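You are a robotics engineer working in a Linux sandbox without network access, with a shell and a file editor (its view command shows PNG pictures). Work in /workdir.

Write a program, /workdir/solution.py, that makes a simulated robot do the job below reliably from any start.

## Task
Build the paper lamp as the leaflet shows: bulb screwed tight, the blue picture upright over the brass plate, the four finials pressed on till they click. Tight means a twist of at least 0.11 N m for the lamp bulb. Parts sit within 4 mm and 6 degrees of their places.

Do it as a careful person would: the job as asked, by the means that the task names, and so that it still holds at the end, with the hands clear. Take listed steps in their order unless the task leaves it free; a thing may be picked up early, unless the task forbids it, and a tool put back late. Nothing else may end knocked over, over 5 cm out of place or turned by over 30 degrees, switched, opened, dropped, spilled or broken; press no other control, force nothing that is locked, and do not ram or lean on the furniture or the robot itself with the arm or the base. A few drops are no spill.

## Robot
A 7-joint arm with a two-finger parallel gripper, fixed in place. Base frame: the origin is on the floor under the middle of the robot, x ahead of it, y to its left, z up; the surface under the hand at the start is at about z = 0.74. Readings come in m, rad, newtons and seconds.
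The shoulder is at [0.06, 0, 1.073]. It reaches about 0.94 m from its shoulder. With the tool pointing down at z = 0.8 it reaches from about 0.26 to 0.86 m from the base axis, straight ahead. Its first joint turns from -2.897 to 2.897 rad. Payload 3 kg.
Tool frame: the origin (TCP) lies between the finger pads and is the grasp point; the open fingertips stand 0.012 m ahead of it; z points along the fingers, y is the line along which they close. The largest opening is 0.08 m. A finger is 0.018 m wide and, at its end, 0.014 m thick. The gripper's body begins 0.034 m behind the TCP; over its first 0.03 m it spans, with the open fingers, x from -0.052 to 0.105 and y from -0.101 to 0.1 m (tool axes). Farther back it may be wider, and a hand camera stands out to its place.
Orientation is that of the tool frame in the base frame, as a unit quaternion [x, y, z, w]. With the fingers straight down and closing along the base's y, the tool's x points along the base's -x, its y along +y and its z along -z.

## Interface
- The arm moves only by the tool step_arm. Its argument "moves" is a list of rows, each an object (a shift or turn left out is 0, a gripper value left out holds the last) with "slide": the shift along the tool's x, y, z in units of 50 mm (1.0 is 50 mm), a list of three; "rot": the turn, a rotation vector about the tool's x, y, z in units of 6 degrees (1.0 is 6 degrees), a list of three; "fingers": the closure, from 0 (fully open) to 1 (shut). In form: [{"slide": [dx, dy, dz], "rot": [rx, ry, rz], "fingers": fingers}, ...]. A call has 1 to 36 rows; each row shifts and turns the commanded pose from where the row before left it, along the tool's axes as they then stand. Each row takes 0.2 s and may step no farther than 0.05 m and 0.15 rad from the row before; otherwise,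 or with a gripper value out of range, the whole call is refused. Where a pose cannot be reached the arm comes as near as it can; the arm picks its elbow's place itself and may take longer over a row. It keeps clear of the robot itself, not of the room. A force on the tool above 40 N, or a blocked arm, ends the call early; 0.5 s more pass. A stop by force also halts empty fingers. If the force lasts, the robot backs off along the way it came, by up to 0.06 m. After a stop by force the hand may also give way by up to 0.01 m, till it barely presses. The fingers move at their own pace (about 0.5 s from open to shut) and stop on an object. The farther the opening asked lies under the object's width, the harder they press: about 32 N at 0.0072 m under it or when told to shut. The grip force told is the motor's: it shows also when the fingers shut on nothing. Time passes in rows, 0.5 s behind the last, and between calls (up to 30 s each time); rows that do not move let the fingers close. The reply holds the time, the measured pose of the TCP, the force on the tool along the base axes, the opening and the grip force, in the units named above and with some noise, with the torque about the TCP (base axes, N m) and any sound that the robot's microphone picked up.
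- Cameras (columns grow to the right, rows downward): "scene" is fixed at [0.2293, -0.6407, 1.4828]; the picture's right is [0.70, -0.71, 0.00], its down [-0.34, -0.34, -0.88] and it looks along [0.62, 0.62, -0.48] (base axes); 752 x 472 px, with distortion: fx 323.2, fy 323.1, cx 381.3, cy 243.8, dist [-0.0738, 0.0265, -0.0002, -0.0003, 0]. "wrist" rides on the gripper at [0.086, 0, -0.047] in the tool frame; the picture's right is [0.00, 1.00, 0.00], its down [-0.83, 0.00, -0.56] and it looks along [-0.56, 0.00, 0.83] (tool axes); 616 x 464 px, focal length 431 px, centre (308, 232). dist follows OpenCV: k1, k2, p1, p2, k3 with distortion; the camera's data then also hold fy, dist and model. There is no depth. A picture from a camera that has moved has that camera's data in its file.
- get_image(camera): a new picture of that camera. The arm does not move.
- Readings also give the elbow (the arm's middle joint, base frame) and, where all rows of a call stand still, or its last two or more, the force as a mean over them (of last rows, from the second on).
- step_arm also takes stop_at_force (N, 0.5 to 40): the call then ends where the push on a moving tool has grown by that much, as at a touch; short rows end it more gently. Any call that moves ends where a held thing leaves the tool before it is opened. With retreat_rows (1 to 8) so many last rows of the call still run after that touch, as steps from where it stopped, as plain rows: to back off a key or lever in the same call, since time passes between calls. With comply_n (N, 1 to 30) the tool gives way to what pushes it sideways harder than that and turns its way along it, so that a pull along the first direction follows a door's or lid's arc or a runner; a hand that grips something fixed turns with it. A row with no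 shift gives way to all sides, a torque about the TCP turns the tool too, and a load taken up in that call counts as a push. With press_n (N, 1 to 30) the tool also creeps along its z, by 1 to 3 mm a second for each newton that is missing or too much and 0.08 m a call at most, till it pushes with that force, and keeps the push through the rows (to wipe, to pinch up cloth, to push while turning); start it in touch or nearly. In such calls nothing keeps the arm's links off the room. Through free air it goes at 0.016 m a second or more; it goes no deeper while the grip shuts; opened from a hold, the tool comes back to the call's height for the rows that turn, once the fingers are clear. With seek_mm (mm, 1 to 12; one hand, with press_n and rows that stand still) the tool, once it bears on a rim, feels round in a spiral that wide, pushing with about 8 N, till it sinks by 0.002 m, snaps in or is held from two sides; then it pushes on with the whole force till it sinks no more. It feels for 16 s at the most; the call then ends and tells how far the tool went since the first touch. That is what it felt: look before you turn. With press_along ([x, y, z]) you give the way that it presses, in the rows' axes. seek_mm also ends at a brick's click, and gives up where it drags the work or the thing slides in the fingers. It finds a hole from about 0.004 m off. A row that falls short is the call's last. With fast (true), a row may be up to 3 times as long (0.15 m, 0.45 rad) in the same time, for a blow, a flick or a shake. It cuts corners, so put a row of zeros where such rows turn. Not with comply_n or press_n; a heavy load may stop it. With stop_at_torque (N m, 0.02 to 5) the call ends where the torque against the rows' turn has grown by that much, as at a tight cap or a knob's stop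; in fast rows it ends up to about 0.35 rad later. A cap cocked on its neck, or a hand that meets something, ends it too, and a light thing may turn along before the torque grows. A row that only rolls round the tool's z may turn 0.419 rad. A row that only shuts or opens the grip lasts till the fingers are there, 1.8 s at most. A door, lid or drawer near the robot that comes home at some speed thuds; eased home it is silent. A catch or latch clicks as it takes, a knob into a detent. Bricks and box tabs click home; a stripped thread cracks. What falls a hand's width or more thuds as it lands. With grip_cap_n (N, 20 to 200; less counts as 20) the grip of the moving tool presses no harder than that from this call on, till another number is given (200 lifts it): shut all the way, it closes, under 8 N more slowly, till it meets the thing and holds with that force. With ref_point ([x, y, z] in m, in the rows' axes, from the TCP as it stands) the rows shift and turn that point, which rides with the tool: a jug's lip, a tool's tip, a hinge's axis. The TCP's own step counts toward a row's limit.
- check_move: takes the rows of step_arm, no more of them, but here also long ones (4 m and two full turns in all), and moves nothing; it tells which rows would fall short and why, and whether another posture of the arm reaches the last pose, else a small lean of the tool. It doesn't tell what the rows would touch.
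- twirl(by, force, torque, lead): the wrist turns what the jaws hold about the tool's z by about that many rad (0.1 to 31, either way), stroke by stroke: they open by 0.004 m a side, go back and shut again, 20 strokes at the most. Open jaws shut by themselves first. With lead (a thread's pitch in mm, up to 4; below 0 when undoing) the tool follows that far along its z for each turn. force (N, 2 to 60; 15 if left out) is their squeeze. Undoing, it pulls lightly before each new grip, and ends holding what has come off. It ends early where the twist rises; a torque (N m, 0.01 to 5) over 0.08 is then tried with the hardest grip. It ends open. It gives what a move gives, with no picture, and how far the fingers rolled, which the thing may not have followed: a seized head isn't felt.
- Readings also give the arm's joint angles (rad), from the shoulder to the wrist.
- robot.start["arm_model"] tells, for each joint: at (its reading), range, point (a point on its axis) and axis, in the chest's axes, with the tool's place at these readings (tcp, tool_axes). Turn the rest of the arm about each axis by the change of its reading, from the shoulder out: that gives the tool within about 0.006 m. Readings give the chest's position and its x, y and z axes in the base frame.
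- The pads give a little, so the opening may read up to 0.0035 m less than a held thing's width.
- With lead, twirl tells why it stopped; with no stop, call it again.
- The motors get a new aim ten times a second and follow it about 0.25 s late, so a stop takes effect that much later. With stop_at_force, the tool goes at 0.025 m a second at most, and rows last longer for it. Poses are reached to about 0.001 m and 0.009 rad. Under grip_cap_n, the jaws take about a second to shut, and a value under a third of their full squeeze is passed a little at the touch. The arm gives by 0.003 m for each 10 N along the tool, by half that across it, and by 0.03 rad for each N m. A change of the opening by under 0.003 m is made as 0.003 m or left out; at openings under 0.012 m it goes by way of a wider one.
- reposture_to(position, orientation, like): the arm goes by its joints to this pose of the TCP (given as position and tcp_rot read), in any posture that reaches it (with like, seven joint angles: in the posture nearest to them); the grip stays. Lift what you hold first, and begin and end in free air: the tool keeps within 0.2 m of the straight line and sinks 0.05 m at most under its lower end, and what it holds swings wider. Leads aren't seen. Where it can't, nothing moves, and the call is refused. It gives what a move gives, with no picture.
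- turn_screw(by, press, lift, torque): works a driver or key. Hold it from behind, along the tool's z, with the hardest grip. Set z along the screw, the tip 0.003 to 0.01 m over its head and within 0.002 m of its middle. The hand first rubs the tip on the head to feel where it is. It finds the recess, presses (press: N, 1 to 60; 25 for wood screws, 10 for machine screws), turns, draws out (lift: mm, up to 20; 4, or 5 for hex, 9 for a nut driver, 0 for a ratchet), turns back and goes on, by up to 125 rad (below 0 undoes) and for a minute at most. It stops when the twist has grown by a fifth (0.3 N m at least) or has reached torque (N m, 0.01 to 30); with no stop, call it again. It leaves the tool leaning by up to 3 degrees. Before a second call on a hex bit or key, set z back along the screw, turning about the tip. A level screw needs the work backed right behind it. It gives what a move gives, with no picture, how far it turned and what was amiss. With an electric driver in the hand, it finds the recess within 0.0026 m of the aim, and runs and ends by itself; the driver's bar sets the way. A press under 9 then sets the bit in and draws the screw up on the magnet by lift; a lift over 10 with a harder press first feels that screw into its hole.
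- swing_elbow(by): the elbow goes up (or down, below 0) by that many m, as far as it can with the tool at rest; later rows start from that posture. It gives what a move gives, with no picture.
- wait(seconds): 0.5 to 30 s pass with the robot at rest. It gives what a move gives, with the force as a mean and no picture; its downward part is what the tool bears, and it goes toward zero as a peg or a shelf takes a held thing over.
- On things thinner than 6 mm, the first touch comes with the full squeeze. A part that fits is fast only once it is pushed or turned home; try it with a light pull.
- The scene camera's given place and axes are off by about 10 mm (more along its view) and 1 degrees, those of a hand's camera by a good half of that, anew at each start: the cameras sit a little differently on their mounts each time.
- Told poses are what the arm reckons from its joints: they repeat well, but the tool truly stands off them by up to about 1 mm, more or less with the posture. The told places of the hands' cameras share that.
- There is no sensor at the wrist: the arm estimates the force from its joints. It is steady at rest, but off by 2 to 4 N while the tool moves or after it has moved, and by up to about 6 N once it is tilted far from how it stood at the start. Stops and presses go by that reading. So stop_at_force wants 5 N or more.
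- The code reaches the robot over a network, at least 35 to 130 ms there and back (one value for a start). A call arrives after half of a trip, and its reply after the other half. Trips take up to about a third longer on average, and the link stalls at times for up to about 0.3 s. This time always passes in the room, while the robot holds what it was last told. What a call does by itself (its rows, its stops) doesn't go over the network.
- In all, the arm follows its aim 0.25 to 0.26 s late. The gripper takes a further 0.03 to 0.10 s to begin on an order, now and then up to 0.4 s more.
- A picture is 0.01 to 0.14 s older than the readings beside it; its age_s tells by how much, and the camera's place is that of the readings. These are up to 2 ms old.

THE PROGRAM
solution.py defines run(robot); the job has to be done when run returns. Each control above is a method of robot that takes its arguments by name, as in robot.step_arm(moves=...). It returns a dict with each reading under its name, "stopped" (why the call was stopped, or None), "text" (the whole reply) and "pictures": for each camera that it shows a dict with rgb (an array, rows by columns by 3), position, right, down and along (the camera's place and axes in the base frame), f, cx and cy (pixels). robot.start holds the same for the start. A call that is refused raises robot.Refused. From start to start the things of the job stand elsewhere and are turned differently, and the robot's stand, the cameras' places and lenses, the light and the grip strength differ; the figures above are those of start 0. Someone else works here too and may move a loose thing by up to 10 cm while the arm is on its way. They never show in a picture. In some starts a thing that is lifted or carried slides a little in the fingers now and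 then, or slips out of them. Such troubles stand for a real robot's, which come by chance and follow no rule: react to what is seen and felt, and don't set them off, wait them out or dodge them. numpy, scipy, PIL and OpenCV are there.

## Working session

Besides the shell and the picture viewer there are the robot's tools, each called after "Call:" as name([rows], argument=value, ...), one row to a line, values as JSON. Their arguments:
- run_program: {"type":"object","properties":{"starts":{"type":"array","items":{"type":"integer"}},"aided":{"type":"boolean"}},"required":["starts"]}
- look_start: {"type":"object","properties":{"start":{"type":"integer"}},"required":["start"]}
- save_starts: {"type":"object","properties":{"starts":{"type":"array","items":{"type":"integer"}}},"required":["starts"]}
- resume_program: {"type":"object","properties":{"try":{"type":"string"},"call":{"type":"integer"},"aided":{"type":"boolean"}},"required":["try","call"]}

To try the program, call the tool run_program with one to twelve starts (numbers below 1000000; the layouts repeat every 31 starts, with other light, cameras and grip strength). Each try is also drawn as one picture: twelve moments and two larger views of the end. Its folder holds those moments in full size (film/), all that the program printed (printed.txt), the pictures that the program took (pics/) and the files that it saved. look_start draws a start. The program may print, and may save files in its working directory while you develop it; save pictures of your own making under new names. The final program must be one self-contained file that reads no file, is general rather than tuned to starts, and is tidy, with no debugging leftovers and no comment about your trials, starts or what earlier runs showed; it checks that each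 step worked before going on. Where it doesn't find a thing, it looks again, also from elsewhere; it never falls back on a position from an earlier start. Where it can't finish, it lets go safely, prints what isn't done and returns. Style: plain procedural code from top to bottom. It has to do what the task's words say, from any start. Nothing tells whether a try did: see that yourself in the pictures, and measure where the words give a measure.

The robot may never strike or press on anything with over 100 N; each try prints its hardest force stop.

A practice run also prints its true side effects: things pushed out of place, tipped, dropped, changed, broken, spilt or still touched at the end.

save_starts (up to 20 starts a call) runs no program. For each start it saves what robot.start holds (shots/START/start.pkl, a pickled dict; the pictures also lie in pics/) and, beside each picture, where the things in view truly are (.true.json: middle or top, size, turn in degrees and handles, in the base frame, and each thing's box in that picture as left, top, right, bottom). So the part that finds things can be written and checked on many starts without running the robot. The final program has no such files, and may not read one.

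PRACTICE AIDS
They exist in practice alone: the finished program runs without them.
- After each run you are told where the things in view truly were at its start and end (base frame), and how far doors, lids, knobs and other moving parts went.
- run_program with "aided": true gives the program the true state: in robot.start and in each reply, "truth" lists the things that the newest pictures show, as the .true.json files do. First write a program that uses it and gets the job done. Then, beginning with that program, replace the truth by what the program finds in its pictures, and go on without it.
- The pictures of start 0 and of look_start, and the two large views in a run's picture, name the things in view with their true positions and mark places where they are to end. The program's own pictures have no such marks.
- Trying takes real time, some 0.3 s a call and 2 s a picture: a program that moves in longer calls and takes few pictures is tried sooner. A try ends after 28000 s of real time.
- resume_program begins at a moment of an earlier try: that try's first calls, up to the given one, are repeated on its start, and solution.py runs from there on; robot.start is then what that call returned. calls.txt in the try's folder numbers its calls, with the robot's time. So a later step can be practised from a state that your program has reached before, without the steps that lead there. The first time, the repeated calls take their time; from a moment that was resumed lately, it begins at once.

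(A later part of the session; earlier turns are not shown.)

```bash
cd /workdir && ls -la . src dev && cat src/00_head.py src/10_plan.py
```

```text
.:
total 76
drwxr-xr-x  9 agent agent  4096 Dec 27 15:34 .
drwxr-xr-x 22 root  root   4096 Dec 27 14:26 ..
drwxr-xr-x  3 agent agent  4096 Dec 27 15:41 dev
drwxr-xr-x  2 agent agent  4096 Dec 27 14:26 pics
drwxr-xr-x 24 agent agent  4096 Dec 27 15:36 runs
drwxr-xr-x 33 agent agent  4096 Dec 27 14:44 shots
-rw-r--r--  1 agent agent 35972 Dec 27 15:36 solution.py
drwxr-xr-x  2 agent agent  4096 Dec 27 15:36 src
drwxr-xr-x  2 agent agent  4096 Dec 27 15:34 src_old
drwxr-xr-x  3 agent agent  4096 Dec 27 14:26 start0

dev:
total 26704
drwxr-xr-x 3 agent agent    4096 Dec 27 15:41 .
drwxr-xr-x 9 agent agent    4096 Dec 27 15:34 ..
drwxr-xr-x 2 agent agent    4096 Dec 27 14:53 __pycache__
-rw-r--r-- 1 agent agent    2464 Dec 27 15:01 aid.py
-rw-r--r-- 1 agent agent    1590 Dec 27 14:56 cal1.py
-rw-r--r-- 1 agent agent     378 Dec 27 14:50 camstat.py
-rw-r--r-- 1 agent agent     684 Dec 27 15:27 col.py
-rw-r--r-- 1 agent agent    1973 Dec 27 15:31 col2.py
-rw-r--r-- 1 agent agent    1762 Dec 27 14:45 ex1.py
-rw-r--r-- 1 agent agent    1201 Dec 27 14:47 ex2.py
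-rw-r--r-- 1 agent agent    2101 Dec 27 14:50 ex3.py
-rw-r--r-- 1 agent agent    2116 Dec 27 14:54 ex4.py
-rw-r--r-- 1 agent agent    1289 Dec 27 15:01 ex5.py
-rw-r--r-- 1 agent agent    3251 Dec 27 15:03 ex6.py
-rw-r--r-- 1 agent agent    2638 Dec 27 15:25 ex7.py
-rw-r--r-- 1 agent agent    1230 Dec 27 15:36 ex8.py
-rw-r--r-- 1 agent agent     358 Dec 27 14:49 h.py
-rw-r--r-- 1 agent agent    2340 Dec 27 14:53 kin.py
-rw-r--r-- 1 agent agent     589 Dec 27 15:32 leaf.py
-rw-r--r-- 1 agent agent    2091 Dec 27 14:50 lib0.py
-rw-r--r-- 1 agent agent    2717 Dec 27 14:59 lib1.py
-rw-r--r-- 1 agent agent 4220680 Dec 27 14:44 m_scene0.png
-rw-r--r-- 1 agent agent 4184053 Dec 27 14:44 m_scene1.png
-rw-r--r-- 1 agent agent 2488404 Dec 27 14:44 m_scene2.png
-rw-r--r-- 1 agent agent 3410472 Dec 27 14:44 m_wrist0.png
-rw-r--r-- 1 agent agent 3360457 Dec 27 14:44 m_wrist1.png
-rw-r--r-- 1 agent agent 1882842 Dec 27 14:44 m_wrist2.png
-rw-r--r-- 1 agent agent    1092 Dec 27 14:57 meas.py
-rw-r--r-- 1 agent agent    1673 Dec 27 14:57 meas2.py
-rw-r--r-- 1 agent agent     863 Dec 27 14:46 mk.py
-rw-r--r-- 1 agent agent     505 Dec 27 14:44 mont.py
-rw-r--r-- 1 agent agent    1357 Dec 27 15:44 off.py
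-rw-r--r-- 1 agent agent    1076 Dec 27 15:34 t1.py
-rw-r--r-- 1 agent agent    1734 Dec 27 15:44 t2.py
-rw-r--r-- 1 agent agent     997 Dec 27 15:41 t3.py
-rw-r--r-- 1 agent agent     776 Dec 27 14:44 tab.py
-rw-r--r-- 1 agent agent 3988952 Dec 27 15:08 v.png
-rw-r--r-- 1 agent agent 3664828 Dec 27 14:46 v2.png
-rw-r--r-- 1 agent agent    6439 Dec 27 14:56 vis.py

src:
total 56
drwxr-xr-x 2 agent agent  4096 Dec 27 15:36 .
drwxr-xr-x 9 agent agent  4096 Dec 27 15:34 ..
-rw-r--r-- 1 agent agent  5976 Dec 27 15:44 00_head.py
-rw-r--r-- 1 agent agent  7314 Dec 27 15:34 10_plan.py
-rw-r--r-- 1 agent agent  4619 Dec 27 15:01 20_move.py
-rw-r--r-- 1 agent agent 14491 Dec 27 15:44 30_see.py
-rw-r--r-- 1 agent agent  4749 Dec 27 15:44 40_stock.py
"""Builds the paper lamp: bulb, four posts, three lattice panels, the picture, the top frame, four finials.

Every pose is a 4 x 4 matrix in the robot's base frame; lengths are in metres and angles in radians.
"""
import cv2
import numpy as np
from scipy import ndimage
from scipy.optimize import least_squares
from scipy.spatial.transform import Rotation

X, Y, Z = np.eye(3)
DEG = np.pi / 180
QUARTER = np.pi / 2
TABLE = 0.74

STATE = {}    # the robot, its last reply, the commanded pose and what the hand holds
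ARM = {}      # the arm's joint axes and limits
CAMERA = {}   # the wrist camera's mount, the error of that mount and the colour cast
WORLD = {}    # name -> pose of everything on the table; a name is a kind, or "kind:number"
BUILT = {}    # name -> pose relative to the lamp's base, for the parts that are in place


class Trouble(Exception):
    """A step did not come off; it may be tried again after a new look."""


# ---------------------------------------------------------------- poses

def unit(v):
    return v / np.maximum(np.linalg.norm(v, axis=-1, keepdims=True), 1e-12)


def pose_of(rotation, place):
    pose = np.eye(4)
    pose[:3, :3], pose[:3, 3] = rotation, place
    return pose


def shift(v):
    return pose_of(np.eye(3), v)


def turn(v):
    return pose_of(Rotation.from_rotvec(v).as_matrix(), 0)


def upright(x, y, z, yaw):
    return shift((x, y, z)) @ turn(Z * yaw)


def invert(pose):
    return pose_of(pose[:3, :3].T, -pose[:3, :3].T @ pose[:3, 3])


def apply(pose, points):
    return np.asarray(points) @ pose[:3, :3].T + pose[:3, 3]


def yaw_of(pose):
    return np.arctan2(pose[1, 0], pose[0, 0])


def heading(yaw):
    return np.array([np.cos(yaw), np.sin(yaw), 0])


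def wrap(angle, period=2 * np.pi):
    return (angle + period / 2) % period - period / 2


def apart(a, b):
    return np.linalg.norm(a[:3, 3] - b[:3, 3])


def angle_between(a, b):
    return Rotation.from_matrix(a[:3, :3].T @ b[:3, :3]).magnitude()


def from_above(place, yaw, pitch=0.0):
    """Fingers down and the camera behind them as seen along yaw; pitch swings the fingers ahead."""
    return upright(*place, yaw) @ turn(Y * (np.pi - pitch))


def kind_of(name):
    return name.split(":")[0]


def names_of(kind):
    return [name for name in WORLD if kind_of(name) == kind]


# ---------------------------------------------------------------- the kit

def solid(colour, profile, sides=32, stretch=(1, 1), at=(0, 0)):
    """A body with a regular section round z, from its profile of (height, radius) in millimetres."""
    angles = (np.arange(sides + 1) + 0.5) * 2 * np.pi / sides
    ring = np.stack([np.cos(angles), np.sin(angles)], 1) * stretch / np.cos(np.pi / sides)
    return colour, np.array([[(*(radius * point + at), height) for point in ring] for height, radius in profile]) / 1000


def cuboid(colour, half_x, half_y, low, high, at=(0, 0)):
    return solid(colour, [(low, 0), (low, 1), (high, 1), (high, 0)], 4, (half_x, half_y), at)


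CORNERS = np.array([(-1, -1), (1, -1), (1, 1), (-1, 1)])
GLOBE = [(47 - 19 * np.cos(angle), 19 * np.sin(angle)) for angle in np.linspace(62, 180, 11) * DEG]

# The base, the racks and the block have their origin on top, a post where its shoulder rests, the others
# at their bottom. The brass plate and the face of a panel look along -y; a post's grooves open to +x and +y.
SOLIDS = {
    "base": [cuboid("dark", 80, 80, -30, 0), solid("white", [(0, 16.2), (21, 16.2), (21, 0)]),
             *(cuboid("black", 6.4, 6.4, -0.1, 0, 60 * corner) for corner in CORNERS)],
    "post": [cuboid("dark", 10, 10, 0, 160), solid("wood", [(160, 4), (178, 4), (183, 1.75), (183, 0)]),
             cuboid("wood", 6, 6, -16, 0)],
    "panel": [cuboid("wood", 54, 2.5, 0, 158)],
    "frame": [solid("dark", [(6, 46), (0, 46), (0, 75), (12, 75), (12, 46), (6, 46)], 4), cuboid("dark", 72, 7, 46, 58),
              cuboid("dark", 6, 6, 12, 46, (58, 0)), cuboid("dark", 6, 6, 12, 46, (-58, 0))],
    "finial": [solid("brass", [(0, 0), (0, 9), (13.5, 9), (16.5, 6.3), (21.5, 8.7), (26, 7.7), (30.5, 3), (33.5, 0)])],
    "bulb": [solid("white", [(19, 9), *GLOBE]), solid("steel", [(0, 0), (0, 6), (2, 8.3), (19, 8.3)])],
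    "post rack": [cuboid("wood", 22.5, 100, -24, 0)],
    "panel rack": [cuboid("wood", 67.5, 95, -28, 0)],
    "block": [cuboid("wood", 25, 25, -24, 0)],
    "leaflet": [cuboid("white", 211, 2, 0, 300)],
    "table": [cuboid("table", 2000, 2000, -200, 0)],
    "unseen": [cuboid("table", 500, 1000, 0, 265)],     # stands for all things until they have been seen
    "lamp": [cuboid("table", 75, 75, 0, 220)],          # stands for the finished lamp when planning ahead
    "scene camera": [cuboid("table", 50, 50, -50, 50)],
}
SHAPES = {kind: [((grid.max((0, 1)) + grid.min((0, 1))) / 2, np.ptp(grid, axis=(0, 1)) / 2) for _, grid in solids]
          for kind, solids in SOLIDS.items()}
SLOTS = (-0.075, -0.025, 0.025, 0.075)
CARRIES = {"base": BUILT, "post rack": {f"post:{index}": shift((0, y, 0)) for index, y in enumerate(SLOTS)},
           "panel rack": {f"panel:{index}": shift((0, y, -0.022)) for index, y in enumerate(SLOTS)}}

# The hand without its fingers, as boxes (centre, half sizes): body, connector, camera and its stalk, flange.
HAND = [((0, 0, -0.052), (0.021, 0.102, 0.018)), ((0, 0, -0.118), (0.032, 0.104, 0.05)),
        ((-0.04, 0, -0.067), (0.013, 0.018, 0.023)), ((0.092, 0, -0.057), (0.019, 0.017, 0.02)),
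        ((0.055, 0, -0.075), (0.03, 0.007, 0.02)), ((0, 0, -0.16), (0.046, 0.046, 0.06))]


def with_parts(name, pose):
    """The poses of a thing and of the parts that it carries, by name."""
    return {name: pose, **{part: pose @ seat for part, seat in CARRIES.get(name, {}).items()}}


def finger_shape(opening):
    return [box for side in (1, -1) for box in (((0, side * (opening / 2 + 0.007), 0), (0.009, 0.007, 0.012)),
                                                ((0, side * (opening / 2 + 0.012), -0.023), (0.0105, 0.012, 0.011)))]


# ---------------------------------------------------------------- reach and clearance

def load_arm(start):
    model, chest = start["arm_model"], pose_of(np.array(start["chest axes"]).T, start["chest position"])
    tool = Rotation.from_matrix(np.array(model["tool_axes"]).T).as_matrix()
    ARM.update(at=np.array(model["at"]), limits=np.array(model["range"]), points=apply(chest, model["point"]),
               axes=unit(np.array(model["axis"]) @ chest[:3, :3].T), tool=chest @ pose_of(tool, model["tcp"]))


def forward(joints):
    """The tool poses, joint places and joint axes for rows of joint angles."""
    moved, points, axes = np.tile(np.eye(4), (len(joints), 1, 1)), [], []
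    for axis, point, angle in zip(ARM["axes"], ARM["points"], (joints - ARM["at"]).T[..., None, None]):
        points.append(moved[:, :3, :3] @ point + moved[:, :3, 3])
        axes.append(moved[:, :3, :3] @ axis)
        cross = np.cross(np.eye(3), axis)
        moved[:, :3, :3] = moved[:, :3, :3] @ (np.eye(3) + np.sin(angle) * cross + (1 - np.cos(angle)) * (cross @ cross))
        moved[:, :3, 3] = points[-1] - moved[:, :3, :3] @ point
    return moved @ ARM["tool"], np.stack(points, 1), np.stack(axes, 1)


def inverse(poses, joints, rounds=12, relax=False):
    """Joint angles for tool poses, from the given ones on; relax also brings the elbow upright."""
    low, high = ARM["limits"].T
    for count in range(rounds):
        tool, points, axes = forward(joints)
        swing = Rotation.from_matrix(poses[:, :3, :3] @ tool[:, :3, :3].transpose(0, 2, 1)).as_rotvec()
        error = np.hstack([poses[:, :3, 3] - tool[:, :3, 3], 0.3 * swing])[..., None]
        rate = np.concatenate([np.cross(axes, tool[:, None, :3, 3] - points), 0.3 * axes], 2)
        pull = (joints * [0, 0, -0.3, 0, -0.05, 0, 0] * (relax and count < rounds - 5))[..., None]
        step = pull + rate @ np.linalg.solve(rate.transpose(0, 2, 1) @ rate + 2e-4 * np.eye(6),
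                                             error - rate.transpose(0, 2, 1) @ pull)
        joints = joints + step[..., 0] * np.minimum(1, 0.5 / (np.abs(step).max(1) + 1e-9))
        joints[:, :6] = np.clip(joints[:, :6], low[:6], high[:6])
    return joints, np.linalg.norm(error[..., 0], axis=1)


def postures(paths):
    """For paths of tool poses (count, length, 4, 4): the best joint angles along each, and their cost."""
    low, high = ARM["limits"].T
    twists = (0, 1.5, -1.5)
    poses = np.concatenate([paths] * len(twists))
    joints = np.tile([0, 0.3, 0, 2.0, 0, 0.8, 0], (len(poses), 1))
    joints[:, 0] = np.arctan2(poses[:, 0, 1, 3], poses[:, 0, 0, 3])
    joints[:, 4] = np.repeat(twists, len(paths))
    off = forward(joints)[0][:, :3, :3].transpose(0, 2, 1) @ poses[:, 0, :3, :3]
    joints[:, 6] = np.arctan2(off[:, 1, 0] - off[:, 0, 1], off[:, 0, 0] + off[:, 1, 1])
    joints, worst = inverse(poses[:, 0], joints, 26, relax=True)
    middle = (low[6] + high[6]) / 2
    joints[:, 6] = middle + wrap(joints[:, 6] - middle)
    along = [joints]
    for index in range(1, paths.shape[1]):
        joints, error = inverse(poses[:, index], joints, 9)
        along.append(joints)
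        worst = np.maximum(worst, error)
    along = np.stack(along, 1)
    room = np.minimum(along - low, high - along).min((1, 2))
    room = np.minimum(room, along[..., 3].min(1) - 0.62)      # the elbow is straight at about 0.47
    cost = 0.1 * np.abs(along[:, 0, [2, 4]]).sum(1) + 0.3 * np.ptp(along, axis=1).max(1) + 2 * np.maximum(0.45 - room, 0)
    cost = np.where((worst < 0.001) & (room > 0.1), cost, np.inf).reshape(len(twists), -1)
    best, each = cost.argmin(0), np.arange(len(paths))
    return along[best * len(paths) + each], cost[best, each]


def boxes_of(shape, poses):
    """The poses (..., boxes, 4, 4) and half sizes of a shape's boxes."""
    return poses[..., None, :, :] @ np.array([shift(centre) for centre, _ in shape]), np.array([half for _, half in shape])


def world_boxes(skip=()):
    parts = [boxes_of(SHAPES[kind_of(name)], pose) for name, pose in WORLD.items() if name not in skip]
    return np.concatenate([part[0] for part in parts]), np.concatenate([part[1] for part in parts])


def gaps(poses, halves, skip):
    """For boxes (count, boxes, 4, 4): how far each stays from the things on the table (5 cm at most)."""
    fixed, sizes = world_boxes(skip)
    centres = np.einsum("oji,nboj->nboi", fixed[:, :3, :3], poses[:, :, None, :3, 3] - fixed[:, :3, 3])
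    rough = np.linalg.norm(np.maximum(np.abs(centres) - sizes, 0), axis=-1) - np.linalg.norm(halves, axis=1)[:, None]
    index, box, other = np.nonzero(rough < 0.05)
    own = (fixed[other, :3, :3].transpose(0, 2, 1) @ poses[index, box, :3, :3]).transpose(0, 2, 1)
    crossed = unit(np.cross(own[:, :, None], np.eye(3)).reshape(-1, 9, 3) + 1e-7 * X)
    axes = np.concatenate([np.broadcast_to(np.eye(3), own.shape), own, crossed], 1)
    spaces = (np.abs(axes @ centres[index, box, other, :, None]) - np.abs(axes) @ sizes[other, :, None]
              - np.abs(axes @ own.transpose(0, 2, 1)) @ halves[box, :, None])
    result = np.full(poses.shape[:2], 0.05)
    np.minimum.at(result, (index, box), spaces.max((1, 2)))
    return result


def hand_gap(tools, opening, skip=(), load=None):
    """The clearance of the hand, and of a load (name, pose in the hand). Fingers may come closer than the rest."""
    gap = gaps(*boxes_of(finger_shape(opening) + HAND, tools), skip)
    gap = np.minimum(5 * gap[:, :4].min(1), gap[:, 4:].min(1))
    if load:
        gap = np.minimum(gap, gaps(*boxes_of(SHAPES[kind_of(load[0])], tools @ load[1]), skip).min(1))
    return gap


def arm_gap(joints, skip=()):
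    """The clearance of the forearm and the wrist."""
    tool, points, axes = forward(joints)
    flange = tool[:, :3, 3] - 0.207 * tool[:, :3, 2]
    links = np.tile(np.eye(4), (len(joints), 2, 1, 1))
    for link, (start, end, side) in enumerate([(points[:, 3], points[:, 4], axes[:, 3]), (points[:, 4], flange, axes[:, 5])]):
        along = unit(end - start)
        across = unit(np.cross(along, side))
        links[:, link, :3] = np.stack([np.cross(across, along), across, along, (start + end) / 2], 2)
    return gaps(links, np.array([(0.085, 0.065, 0.22), (0.06, 0.055, 0.095)]), skip).min(1)


def rate_paths(paths, opening, skip=(), load=None):
    """The joint angles and a cost for each path of tool poses; the cost is infinite if it is blocked or out of reach."""
    paths = np.array(paths)
    gap = hand_gap(paths.reshape(-1, 4, 4), opening, skip, load).reshape(paths.shape[:2]).min(1)
    joints, cost = np.zeros(paths.shape[:2] + (7,)), np.full(len(paths), np.inf)
    free = np.flatnonzero(gap > 0.003)
    if len(free):
        joints[free], cost[free] = postures(paths[free])
        gap[free] = np.minimum(gap[free], arm_gap(joints[free].reshape(-1, 7), skip).reshape(len(free), -1).min(1))
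    return joints, np.where(gap > 0.003, cost + 60 * np.maximum(0.015 - gap, 0), np.inf)


def best_path(paths, penalties, opening, skip=(), load=None):
    """The index of the best of several paths, and the joint angles along it."""
    joints, cost = rate_paths(paths, opening, skip, load)
    best = int(np.argmin(cost + penalties))
    if np.isinf(cost[best]):
        raise Trouble("no free way for the hand")
    return best, joints[best]
```

```bash
cd /workdir && cat src/20_move.py src/30_see.py src/40_stock.py
```

```text
# ---------------------------------------------------------------- moving

def call(control, **arguments):
    STATE["reply"] = getattr(STATE["robot"], control)(**arguments)
    return STATE["reply"]


def measured():
    return pose_of(Rotation.from_quat(STATE["reply"]["tcp_rot"]).as_matrix(), STATE["reply"]["position"])


def opening():
    return STATE["reply"]["grip_width"]


def slide(goal, step=0.025, **options):
    """Moves the tool in a straight line, step metres to a row. Tells whether it got there unstopped."""
    start = STATE["aim"]
    way = goal[:3, 3] - start[:3, 3]
    swing = Rotation.from_matrix(start[:3, :3].T @ goal[:3, :3]).as_rotvec()
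    count = int(max(np.linalg.norm(way) / step, np.linalg.norm(swing) / min(4 * step, 0.12))) + 1
    rows = [{"slide": (way / count / 0.05 @ (start @ turn(swing * row / count))[:3, :3]).tolist(),
             "rot": (swing / count / (6 * DEG)).tolist()} for row in range(count)]
    for first in range(0, count, 36):
        stopped = call("step_arm", moves=rows[first:first + 36], **options)["stopped"]
        if stopped:
            break
    arrived = not stopped and np.linalg.norm(measured()[:3, 3] - goal[:3, 3]) < 0.004
    STATE["aim"] = goal if arrived else measured()
    return arrived


def nudge(way, step=0.025, **options):
    return slide(shift(way) @ STATE["aim"], step, **options)


def fingers(width, **options):
    call("step_arm", moves=[{"fingers": float(np.clip(1 - width / 0.08, 0, 1))}], **options)
    return opening()


def sweep(start, end):
    return np.linspace(start, end, int(np.abs(end - start).max() / 0.04) + 3)


def sweep_gap(start, end):
    joints = sweep(start, end)
    return np.minimum(hand_gap(forward(joints)[0], opening(), load=STATE["load"]), arm_gap(joints))


def raised(joints, rise):
    """A posture with the tool higher up, and drawn in towards the robot if need be."""
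    pose = shift(Z * rise) @ forward(joints[None])[0][0]
    for pull in np.arange(0, 0.3, 0.04):
        result, error = inverse((shift(-pull * unit(pose[:3, 3] * (1, 1, 0))) @ pose)[None], joints[None], 15)
        if error[0] < 0.002 and result[0, 3] > 0.8:
            break
    return np.clip(result[0], ARM["limits"][:, 0] + 0.05, ARM["limits"][:, 1] - 0.05)


def route(start, end):
    """Postures that lead from start to end with the most room, going over things if need be."""
    heights = forward(np.array([start, end]))[0][:, 2, 3]
    ends = min(sweep_gap(start, start)[0], sweep_gap(end, end)[0])
    best, best_gap = None, -np.inf
    for height in (0, 0.92, 1.0, 1.08, 1.16, 1.24):
        over = [raised(joints, height - z) if height > z + 0.02 else joints for joints, z in zip((start, end), heights)]
        for stops in ([start, over[1], end], [start, over[0], end], [start, over[0], over[1], end]):
            stops = [b for a, b in zip([None] + stops, stops) if a is not b]
            gap = min(sweep_gap(a, b).min() for a, b in zip(stops, stops[1:]))
            if gap > min(0.025, ends - 0.002):
                return stops
            if gap > best_gap:
                best, best_gap = stops, gap
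    if best_gap < min(0.004, ends - 0.004):
        raise Trouble("no free route")
    return best


def swing_to(start, end, pose=None):
    """Goes by the joints, in halves where the tool would stray far from the straight line."""
    tools = forward(sweep(start, end))[0]
    places = tools[:, :3, 3]
    stray = np.linalg.norm(places - np.linspace(places[0], places[-1], len(places)), axis=1).max()
    if stray > 0.12 or places[:, 2].min() < min(places[0, 2], places[-1, 2]) - 0.03:
        swing_to(start, (start + end) / 2)
        return swing_to((start + end) / 2, end, pose)
    pose = tools[-1] if pose is None else pose
    try:
        stopped = call("reposture_to", position=pose[:3, 3].tolist(), like=end.tolist(),
                       orientation=Rotation.from_matrix(pose[:3, :3]).as_quat().tolist())["stopped"]
    except STATE["robot"].Refused as refusal:
        raise Trouble(f"the arm refused a move ({refusal})")
    STATE["aim"] = measured() if stopped else pose
    if stopped and np.linalg.norm(measured()[:3, 3] - pose[:3, 3]) > 0.01:
        raise Trouble(f"the arm was stopped on its way ({stopped})")


def travel(pose, joints=None):
    """Brings the tool through free air to a pose."""
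    if joints is None:
        joints = best_path([[pose]], 0, opening(), load=STATE["load"])[1][0]
    stops = route(np.array(STATE["reply"]["joint angles"]), joints)
    for start, end in zip(stops, stops[1:]):
        swing_to(start, end, pose if end is joints else None)


# ---------------------------------------------------------------- pictures

# What each material looks like beside the table: (brightness, warmth, likeness to mahogany).
PALETTE = {"black": (0, 0, 1), "dark": (0.25, 0, 1), "steel": (0.5, -0.2, 0), "brass": (0.6, 1, 0), "wood": (1, 1, 0),
           "table": (1, 0, 0), "white": (1.6, -0.3, 0)}


def ramp(values, low, high):
    return np.clip((values - low) / (high - low), 0, 1)


def look():
    """A new picture of the wrist camera, with its colours taken relative to the table's."""
    picture = STATE["robot"].get_image(camera="wrist")["pictures"]["wrist"]
    rgb = cv2.GaussianBlur(picture["rgb"].astype(np.float32), (0, 0), 0.8)
    rgb /= CAMERA.setdefault("cast", unit(np.median(rgb[:340].reshape(-1, 3), 0)))
    red, green, blue = (rgb / np.percentile(rgb.mean(2), 65)).transpose(2, 0, 1)
    total = red + green + blue + 0.15
    dark = ramp((red - 1.6 * green + 0.6 * blue) / total, 0.02, 0.045)
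    return {"told": camera_pose(picture), "focal": picture["f"], "centre": np.array([picture["cx"], picture["cy"]]) - 0.5,
            "tool": measured(), "opening": opening(), "load": STATE["load"],
            "tones": np.dstack([total / 3, 1.5 * (red - blue), np.maximum(dark, ramp(total, 0.65, 0.45))]), "dark": dark,
            "wood": ramp((green - blue) / total, 0.02, 0.05) * ramp(red - blue, 0.1, 0.2) * (1 - dark),
            "brass": ramp((green - blue) / total, 0.06, 0.15) * ramp(red - blue, 0.1, 0.25),
            "white": ramp(blue, 0.9, 1.7), "blue": ramp((blue - red) / total, 0.04, 0.12)}


def camera_pose(picture):
    axes = np.array([picture["right"], picture["down"], picture["along"]]).T
    return pose_of(Rotation.from_matrix(axes).as_matrix(), picture["position"])


def eye_of(view):
    return view["told"] @ CAMERA["error"]


def project(view, points):
    local = apply(invert(eye_of(view)), points)
    return view["centre"] + view["focal"] * local[..., :2] / np.maximum(local[..., 2:], 1e-3)


def sample(image, pixels):
    pixels = np.clip(pixels, -9, 9999).astype(np.float32)
    return cv2.remap(image, pixels[..., 0], pixels[..., 1], cv2.INTER_LINEAR, borderMode=cv2.BORDER_REPLICATE)


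def in_picture(view, pixels, margin=4):
    return ((pixels > margin) & (pixels < np.array(view["dark"].shape[::-1]) - margin)).all(-1)


def scenery(view, things):
    """The boxes of the known things, the load and the fingers, with some things put elsewhere or (None) left out.

    Returns their poses, half sizes and colours, and for each the name of its thing and its number there.
    """
    load = {view["load"][0]: view["tool"] @ view["load"][1]} if view["load"] else {}
    things = {name: pose for name, pose in {**WORLD, **load, **things}.items() if pose is not None and kind_of(name) in CREASES}
    parts = [boxes_of(SHAPES[kind_of(name)], pose) for name, pose in things.items()]
    parts.append(boxes_of(finger_shape(view["opening"]), view["tool"]))
    owners = [(name, index) for name in things for index in range(len(SOLIDS[kind_of(name)]))]
    colours = [PALETTE[SOLIDS[kind_of(name)][index][0]] for name, index in owners] + [PALETTE["black"]] * 4
    return np.concatenate([part[0] for part in parts]), np.concatenate([part[1] for part in parts]), np.array(colours), owners


def first_hit(view, boxes, points, own=None):
    """Follows the rays to points: how far beyond each it meets a box other than its own, and that box's colour."""
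    poses, halves, colours, _ = boxes
    eye = eye_of(view)[:3, 3]
    starts = np.einsum("bji,bj->bi", poses[:, :3, :3], eye - poses[:, :3, 3])
    ways = (unit(points - eye) @ poses[:, :3, :3]).transpose(1, 0, 2) + 1e-12
    enter = ((-np.sign(ways) * halves - starts) / ways).max(2)
    leave = ((np.sign(ways) * halves - starts) / ways).min(2)
    depth = np.where((enter < leave) & (leave > 0), enter, np.inf)
    if own is not None:
        depth[np.arange(len(points)), own] = np.inf
    beyond = depth.min(1) - np.linalg.norm(points - eye, axis=1)
    return beyond, np.where(np.isinf(beyond)[:, None], PALETTE["table"], colours[depth.argmin(1)])


def face_values(view, image, name, face, across, up):
    """An image's values on a grid over a thing's face (which looks along -y), masked where the view misses it."""
    xs, zs = np.meshgrid(across, up)
    points = apply(face, np.dstack([xs, 0 * xs, zs]))
    pixels = project(view, points)
    seen = first_hit(view, scenery(view, {name: None}), points.reshape(-1, 3))[0].reshape(xs.shape) > 0
    seen &= in_picture(view, pixels) & (unit(points - eye_of(view)[:3, 3]) @ face[:3, 1] > 0.2)
    return np.ma.array(sample(image, pixels), mask=~seen)


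# ---------------------------------------------------------------- fitting a thing's outline

def creases(solids):
    """Points along the convex edges: place, stretch of edge, the normals of the two faces, and the solid's number."""
    rows = []
    for index, (_, grid) in enumerate(solids):
        faces = unit(np.cross(grid[:-1, 1:] - grid[1:, :-1], grid[1:, 1:] - grid[:-1, :-1]))
        for edges in ((grid[1:-1, :-1], grid[1:-1, 1:], faces[1:], faces[:-1]),
                      (grid[:-1, :-1], grid[1:, :-1], np.roll(faces, 1, 1), faces)):
            for start, end, left, right in zip(*(array.reshape(-1, 3) for array in edges)):
                if np.cross(left, right) @ (end - start) > 1e-7:
                    count = int(np.linalg.norm(end - start) / 0.004) + 1
                    stretch = (end - start) / count
                    rows += [(*(start + stretch * (k + 0.5)), *stretch, *left, *right, index) for k in range(count)]
    return np.split(np.array(rows), [3, 6, 9, 12], 1)


CREASES = {kind: creases(solids) for kind, solids in SOLIDS.items() if solids[0][0] != "table"}


def outline(view, things):
    """The outline of some things where it should show: points, outward normals in the picture, contrasts, pixel lengths."""
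    boxes, eye, rows = scenery(view, things), eye_of(view), []
    for name, pose in things.items():
        points, stretches, left, right, solids = CREASES[kind_of(name)]
        rays = points - apply(invert(pose), eye[:3, 3])
        rim = ((left * rays).sum(1) > 0) != ((right * rays).sum(1) > 0)
        outward = unit(np.cross(stretches[rim], rays[rim]))
        outward *= np.sign((outward * (left + right)[rim]).sum(1))[:, None]
        rows.append(np.c_[apply(pose, points[rim]), stretches[rim] @ pose[:3, :3].T, outward @ pose[:3, :3].T,
                          solids[rim] + boxes[3].index((name, 0))])
    rows = np.vstack(rows)
    points, stretches, outward, own = np.split(rows[in_picture(view, project(view, rows[:, :3]))], [3, 6, 9], 1)
    own = own[:, 0].astype(int)
    beyond, behind = first_hit(view, boxes, points + 0.0015 * outward, own)
    contrasts = boxes[2][own] - behind
    shows = (beyond > -0.0015) & (np.linalg.norm(contrasts, axis=1) > 0.1)
    lengths = np.linalg.norm(project(view, points + stretches) - project(view, points), axis=1)
    return points[shows], unit(outward[shows] @ eye[:3, :2]), contrasts[shows], lengths[shows]


def find_edges(view, pixels, normals, contrasts, reach):
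    """How far along its normal each pixel's edge lies, and how sure that edge is (0 to 1)."""
    steps = np.arange(-round(reach) - 1.5, round(reach) + 1.6, 0.5)
    line, aside = pixels[:, None] + steps[:, None] * normals[:, None], normals[:, None, ::-1] * (1.2, -1.2)
    tones = sum(sample(view["tones"], line + side * aside) for side in (-1, 0, 1)) / 3
    # The likeness to mahogany tells wood from shadow when far off; brightness places the edge more exactly.
    profile = (tones * unit(contrasts * (1, 1, 3 if reach > 3 else 0.1))[:, None]).sum(2)
    drop, steps, each = profile[:, :-4] - profile[:, 4:], steps[2:-2], np.arange(len(pixels))
    best = 1 + (drop * np.exp(-0.5 * (steps / reach) ** 2))[:, 1:-1].argmax(1)
    for _ in range(3):
        before, peak, after = drop[each, best - 1], drop[each, best], drop[each, best + 1]
        offsets = steps[best] + 0.25 * np.clip((before - after) / np.minimum(before - 2 * peak + after, -1e-9), -2, 2)
        best = np.clip(best + np.argmax([before, peak, after], 0) - 1, 1, len(steps) - 2)
    return offsets, ramp(peak / (tones[each, best, 0] + 0.15), 0.03, 0.12) * (peak >= np.maximum(before, after))


def edge_rows(view, things, spread, pivot):
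    """A row for each outline point: its pixel rates for shifts and turns of the things (6) and of the camera (6),
    then the offset to its edge, the sureness, the length and the reach."""
    points, normals, contrasts, lengths = outline(view, things)
    if not len(points):
        return np.zeros((0, 16))
    eye = eye_of(view)
    local = apply(invert(eye), points)
    reach = np.clip(spread * view["focal"] / np.median(local[:, 2]), 2.5, 40)
    offsets, sure = find_edges(view, project(view, points), normals, contrasts, reach)
    seen = np.c_[normals, -(normals * local[:, :2]).sum(1) / local[:, 2]] * view["focal"] / local[:, 2:]
    pull = seen @ eye[:3, :3].T @ pivot[:3, :3]
    return np.c_[pull, np.cross(apply(invert(pivot), points), pull), -seen, -np.cross(local, seen),
                 offsets, sure, lengths, np.full(len(points), reach)]


def fit(views, name, pose, freedom, spread, pivot=None, mount_freedom=(0,) * 6):
    """Draws a thing's outline onto the edges in the views, from up to spread metres off.

    freedom gives the likely shifts and turns in the pivot's axes (the thing's own, if left out), and
    mount_freedom those of the camera on its mount. Returns the pose, the share of the outline that
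    was found, and the found length in pixels.
    """
    pivot = pose if pivot is None else pivot
    start, error, change = pose, CAMERA["error"], np.zeros(12)
    stiffness = np.diag(np.maximum(np.r_[freedom, mount_freedom], 1e-7) ** -2.0)
    for count in range(int(np.log2(spread / 0.001) * 1.5) + 2):
        things = with_parts(name, pose)
        rows = np.vstack([edge_rows(view, things, spread * 0.63 ** count, pivot @ shift(change[:3])) for view in views])
        rates, (offsets, sure, lengths, reach), step = rows[:, :12], rows[:, 12:].T, np.zeros(12)
        for scale in np.geomspace(1, 0.25, 5):
            weights = sure * np.minimum(lengths, 6) / 6 / (1 + ((offsets - rates @ step) / (scale * reach)) ** 2) ** 2
            step = np.linalg.solve(rates.T @ (rates * weights[:, None]) + stiffness,
                                   rates.T @ (weights * offsets) - stiffness @ change)
        change += step
        pose = pivot @ shift(change[:3]) @ turn(change[3:6]) @ invert(pivot) @ start
        CAMERA["error"] = error @ shift(change[6:9]) @ turn(change[9:])
    found = lengths @ (sure * ramp(np.abs(offsets - rates @ step), 2, 1))
    return pose, found / max(lengths.sum(), 1), found


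# ---------------------------------------------------------------- searching the table

# How each thing rests on the table: the colour and the half sizes of its plan, the height of that plan,
# its pose over the middle of the plan, and the number of turns that look alike in the plan but not in outline.
RESTS = {
    "base": ("dark", (0.08, 0.08), 0.033, shift(Z * 0.033), [0]),
    "frame": ("dark", (0.075, 0.075), 0.012, np.eye(4), [0, 90]),
    "post rack": ("wood", (0.0225, 0.1), 0.024, shift(Z * 0.024), [0]),
    "panel rack": ("wood", (0.0675, 0.095), 0.028, shift(Z * 0.028), [0]),
    "block": ("wood", (0.025, 0.025), 0.024, shift(Z * 0.024), [0]),
    "leaflet": ("white", (0.215, 0.04), 0, shift(-Y * 0.04) @ turn(-X * 27 * DEG), [0, 180]),
    "finial": ("brass", (0.015, 0.008), 0.009, shift((-0.015, 0, 0.009)) @ turn(Y * QUARTER), [0, 180]),
    "bulb": ("white", (0.016, 0.016), 0.019, shift(Z * 0.019) @ turn(Y * 75 * DEG) @ shift(-Z * 0.047), range(0, 360, 30)),
}
ON_TABLE = (0.01, 0.01, 0.0005, 0, 0, 0.3)


def open_ground(view, name):
    """The mask of the pixels that no known thing but the named one covers."""
    mask = np.ones(view["dark"].shape, np.float32)
    poses, halves, _, _ = scenery(view, dict.fromkeys(with_parts(name, np.eye(4))))
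    for pose, half in zip(poses, halves):
        corners = apply(pose, np.array([(*corner, side) for corner in CORNERS for side in (-1, 1)]) * (half + 0.002))
        if apply(invert(eye_of(view)), corners)[:, 2].min() > 0.01:
            cv2.fillConvexPoly(mask, cv2.convexHull(project(view, corners).round().astype(np.int32)), 0)
    return mask


def likely_places(views, name, count):
    """Matches a thing's plan with the table as seen from above; returns the best places, each as a level pose."""
    colour, half, height = RESTS[kind_of(name)][:3]
    cell = 0.002 if max(half) < 0.03 else 0.004
    xs, ys = np.meshgrid(np.arange(0.25, 1.15, cell), np.arange(-0.7, 0.9, cell), indexing="ij")
    grid, values, seen = np.dstack([xs, ys, 0 * xs + TABLE + height]), 0, 1e-6
    for view in views:
        pixels = project(view, grid)
        weight = sample(open_ground(view, name), pixels) * in_picture(view, pixels, 0)
        values, seen = values + weight * sample(view[colour], pixels), seen + weight
    plan, size = (values / seen).astype(np.float32), int(np.hypot(*half) / cell) + 7
    offsets = np.dstack(np.mgrid[-size:size + 1, -size:size + 1]) * cell
    yaws, scores = np.arange(0, QUARTER if half[0] == half[1] else np.pi, min(0.4, 1.5 * cell / max(half))), []
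    for yaw in yaws:
        local = np.abs(offsets @ turn(Z * yaw)[:2, :2])
        outside = (local - half).max(2)
        if name == "frame":
            outside = np.maximum(outside, 0.046 - local.max(2))
        inner, outer = outside < 0, (outside > cell) & (outside < 5 * cell)
        scores.append(cv2.filter2D(plan, -1, inner / inner.sum() - outer / outer.sum()))
    best = np.max(scores, 0)
    peaks = np.argwhere((best == ndimage.maximum_filter(best, int(2 * min(half) / cell) + 3)) & (best > 0.15))
    peaks = sorted(map(tuple, peaks), key=lambda peak: -best[peak])[:count]
    return [upright(xs[peak], ys[peak], TABLE, yaws[np.argmax([score[peak] for score in scores])]) for peak in peaks]


def fit_resting(views, name, place):
    """Fits a thing that rests at about this place, in each of the turns that its plan leaves open."""
    _, half, _, rest, turns = RESTS[kind_of(name)]
    spread = 0.005 + 0.08 * max(half)
    return max((fit(views, name, place @ turn(Z * angle * DEG) @ rest, ON_TABLE, spread, shift(place[:3, 3]))
                for angle in turns), key=lambda result: result[2])
# ---------------------------------------------------------------- looking round

def aimed(eye, target, yaw):
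    """The tool pose that has the camera at eye and looking at target, with the top of the picture towards yaw."""
    along = unit(np.subtract(target, eye))
    right = unit(np.cross(along, heading(yaw)))
    return pose_of(np.c_[right, np.cross(along, right), along], eye) @ invert(CAMERA["mount"])


def look_from(tools, penalties=0):
    """Takes a picture from the best of some tool poses; the list is empty if the arm can take none of them."""
    try:
        index, joints = best_path([[tool] for tool in tools], penalties, opening(), load=STATE["load"])
    except Trouble:
        return []
    travel(tools[index], joints[0])
    return [look()]


def look_at(target, side, slope, distance):
    """Looks down at a point from about the given side (a yaw) and slope; upright hands are preferred."""
    choices = [(side + swing * DEG, slope + rise * DEG, roll * DEG)
               for swing in (0, -30, 30) for rise in (0, 12) for roll in (0, 45, -45, 80, -80, 135, -135, 180)]
    tools = [aimed(target + distance * (np.cos(up) * heading(yaw) + np.sin(up) * Z), target, yaw + roll)
             for yaw, up, roll in choices]
    return look_from(tools, np.array([abs(yaw - side) + 2 * (up - slope) + 0.6 * abs(roll) for yaw, up, roll in choices]))


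def survey(offset=0.0):
    """Pictures of the whole table from high above; an offset gives other viewpoints."""
    fingers(0.08)
    views = []
    for radius, bearing in ((0.58, 12), (0.6, -22), (0.8, -14), (0.8, 9), (0.8, 31), (0.62, 42)):
        yaw = bearing * DEG + offset
        views += look_from([aimed(radius * heading(yaw) + (1.3 - drop) * Z, 1.06 * radius * heading(yaw) + TABLE * Z, yaw + roll)
                            for drop in (0, 0.08) for roll in (0, -0.5, 0.5)], np.array([0, 0.3, 0.3, 1, 1.3, 1.3]))
    return views


def search(name, views):
    """Looks for a thing on the table in the views and enters it in the world. Tells whether it was found."""
    for place in likely_places(views, name, 6):
        pose, share, length = fit_resting(views, name, place)
        if share > 0.55 and length > 60:
            WORLD.update(with_parts(name, pose))
            return True
    return False


def calibrate(views):
    """Finds the base and, by seeing it from all round, the error of the camera's mount. Returns the new views."""
    places = likely_places(views, "base", 1)
    if not places:
        raise Trouble("the base is not to be seen")
    base = places[0] @ RESTS["base"][3]
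    sides = [(yaw_of(base) + side * QUARTER, 56 * DEG) for side in range(4)] + [(np.arctan2(base[1, 3], base[0, 3]), 88 * DEG)]
    views = [view for side, slope in sides for view in look_at(base[:3, 3], side, slope, 0.38)]
    for spread in (0.025, 0.006):
        base = fit(views, "base", base, (0.02, 0.02, 0.0001, 0, 0, 0.1), spread, None, (0.006,) * 3 + (0.012,) * 3)[0]
    if len(views) < 4 or min(fit([view], "base", base, (0.001,) * 3 + (0,) * 3, 0.001)[1] for view in views) < 0.45:
        CAMERA["error"] = np.eye(4)
        raise Trouble("the views of the base do not agree")
    WORLD["base"] = base
    return views


def colour_share(views, colour, name, face, across, up):
    """How much of a patch on a face has a colour; nan if the views do not show it."""
    values = np.ma.concatenate([face_values(view, view[colour], name, face, across, up) for view in views])
    return values.mean() if values.count() > 0.4 * len(across) * len(up) else np.nan


def plate_shares(views):
    return np.array([colour_share(views, "wood", "base", WORLD["base"] @ turn(Z * side * QUARTER) @ shift(-Y * 0.08),
                                  np.linspace(-0.025, 0.025, 20), np.linspace(-0.02, -0.01, 5)) for side in range(4)])


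def blue_shares(views, names):
    return np.array([np.fmax(*(colour_share(views, "blue", name, WORLD[name] @ turn(Z * side), np.linspace(-0.04, 0.04, 12),
                                            np.linspace(0.09, 0.14, 8)) for side in (0, np.pi))) for name in names])


def stripes(views, name):
    """For the four faces of a post: how strongly each is striped lengthwise; nan if the views do not show it."""
    strengths = np.full(4, np.nan)
    for side in range(4):
        face = WORLD[name] @ turn(Z * side * QUARTER) @ shift(-Y * 0.01)
        for view in views:
            rows = np.ma.compress_rows(face_values(view, view["tones"][..., 0].copy(), name, face, np.linspace(-0.006, 0.006, 13), np.linspace(0.04, 0.15, 50)))
            if len(rows) > 15:
                profile = rows.mean(0)
                strengths[side] = np.fmax(strengths[side], np.ptp(profile) / profile.mean())
    return strengths
```

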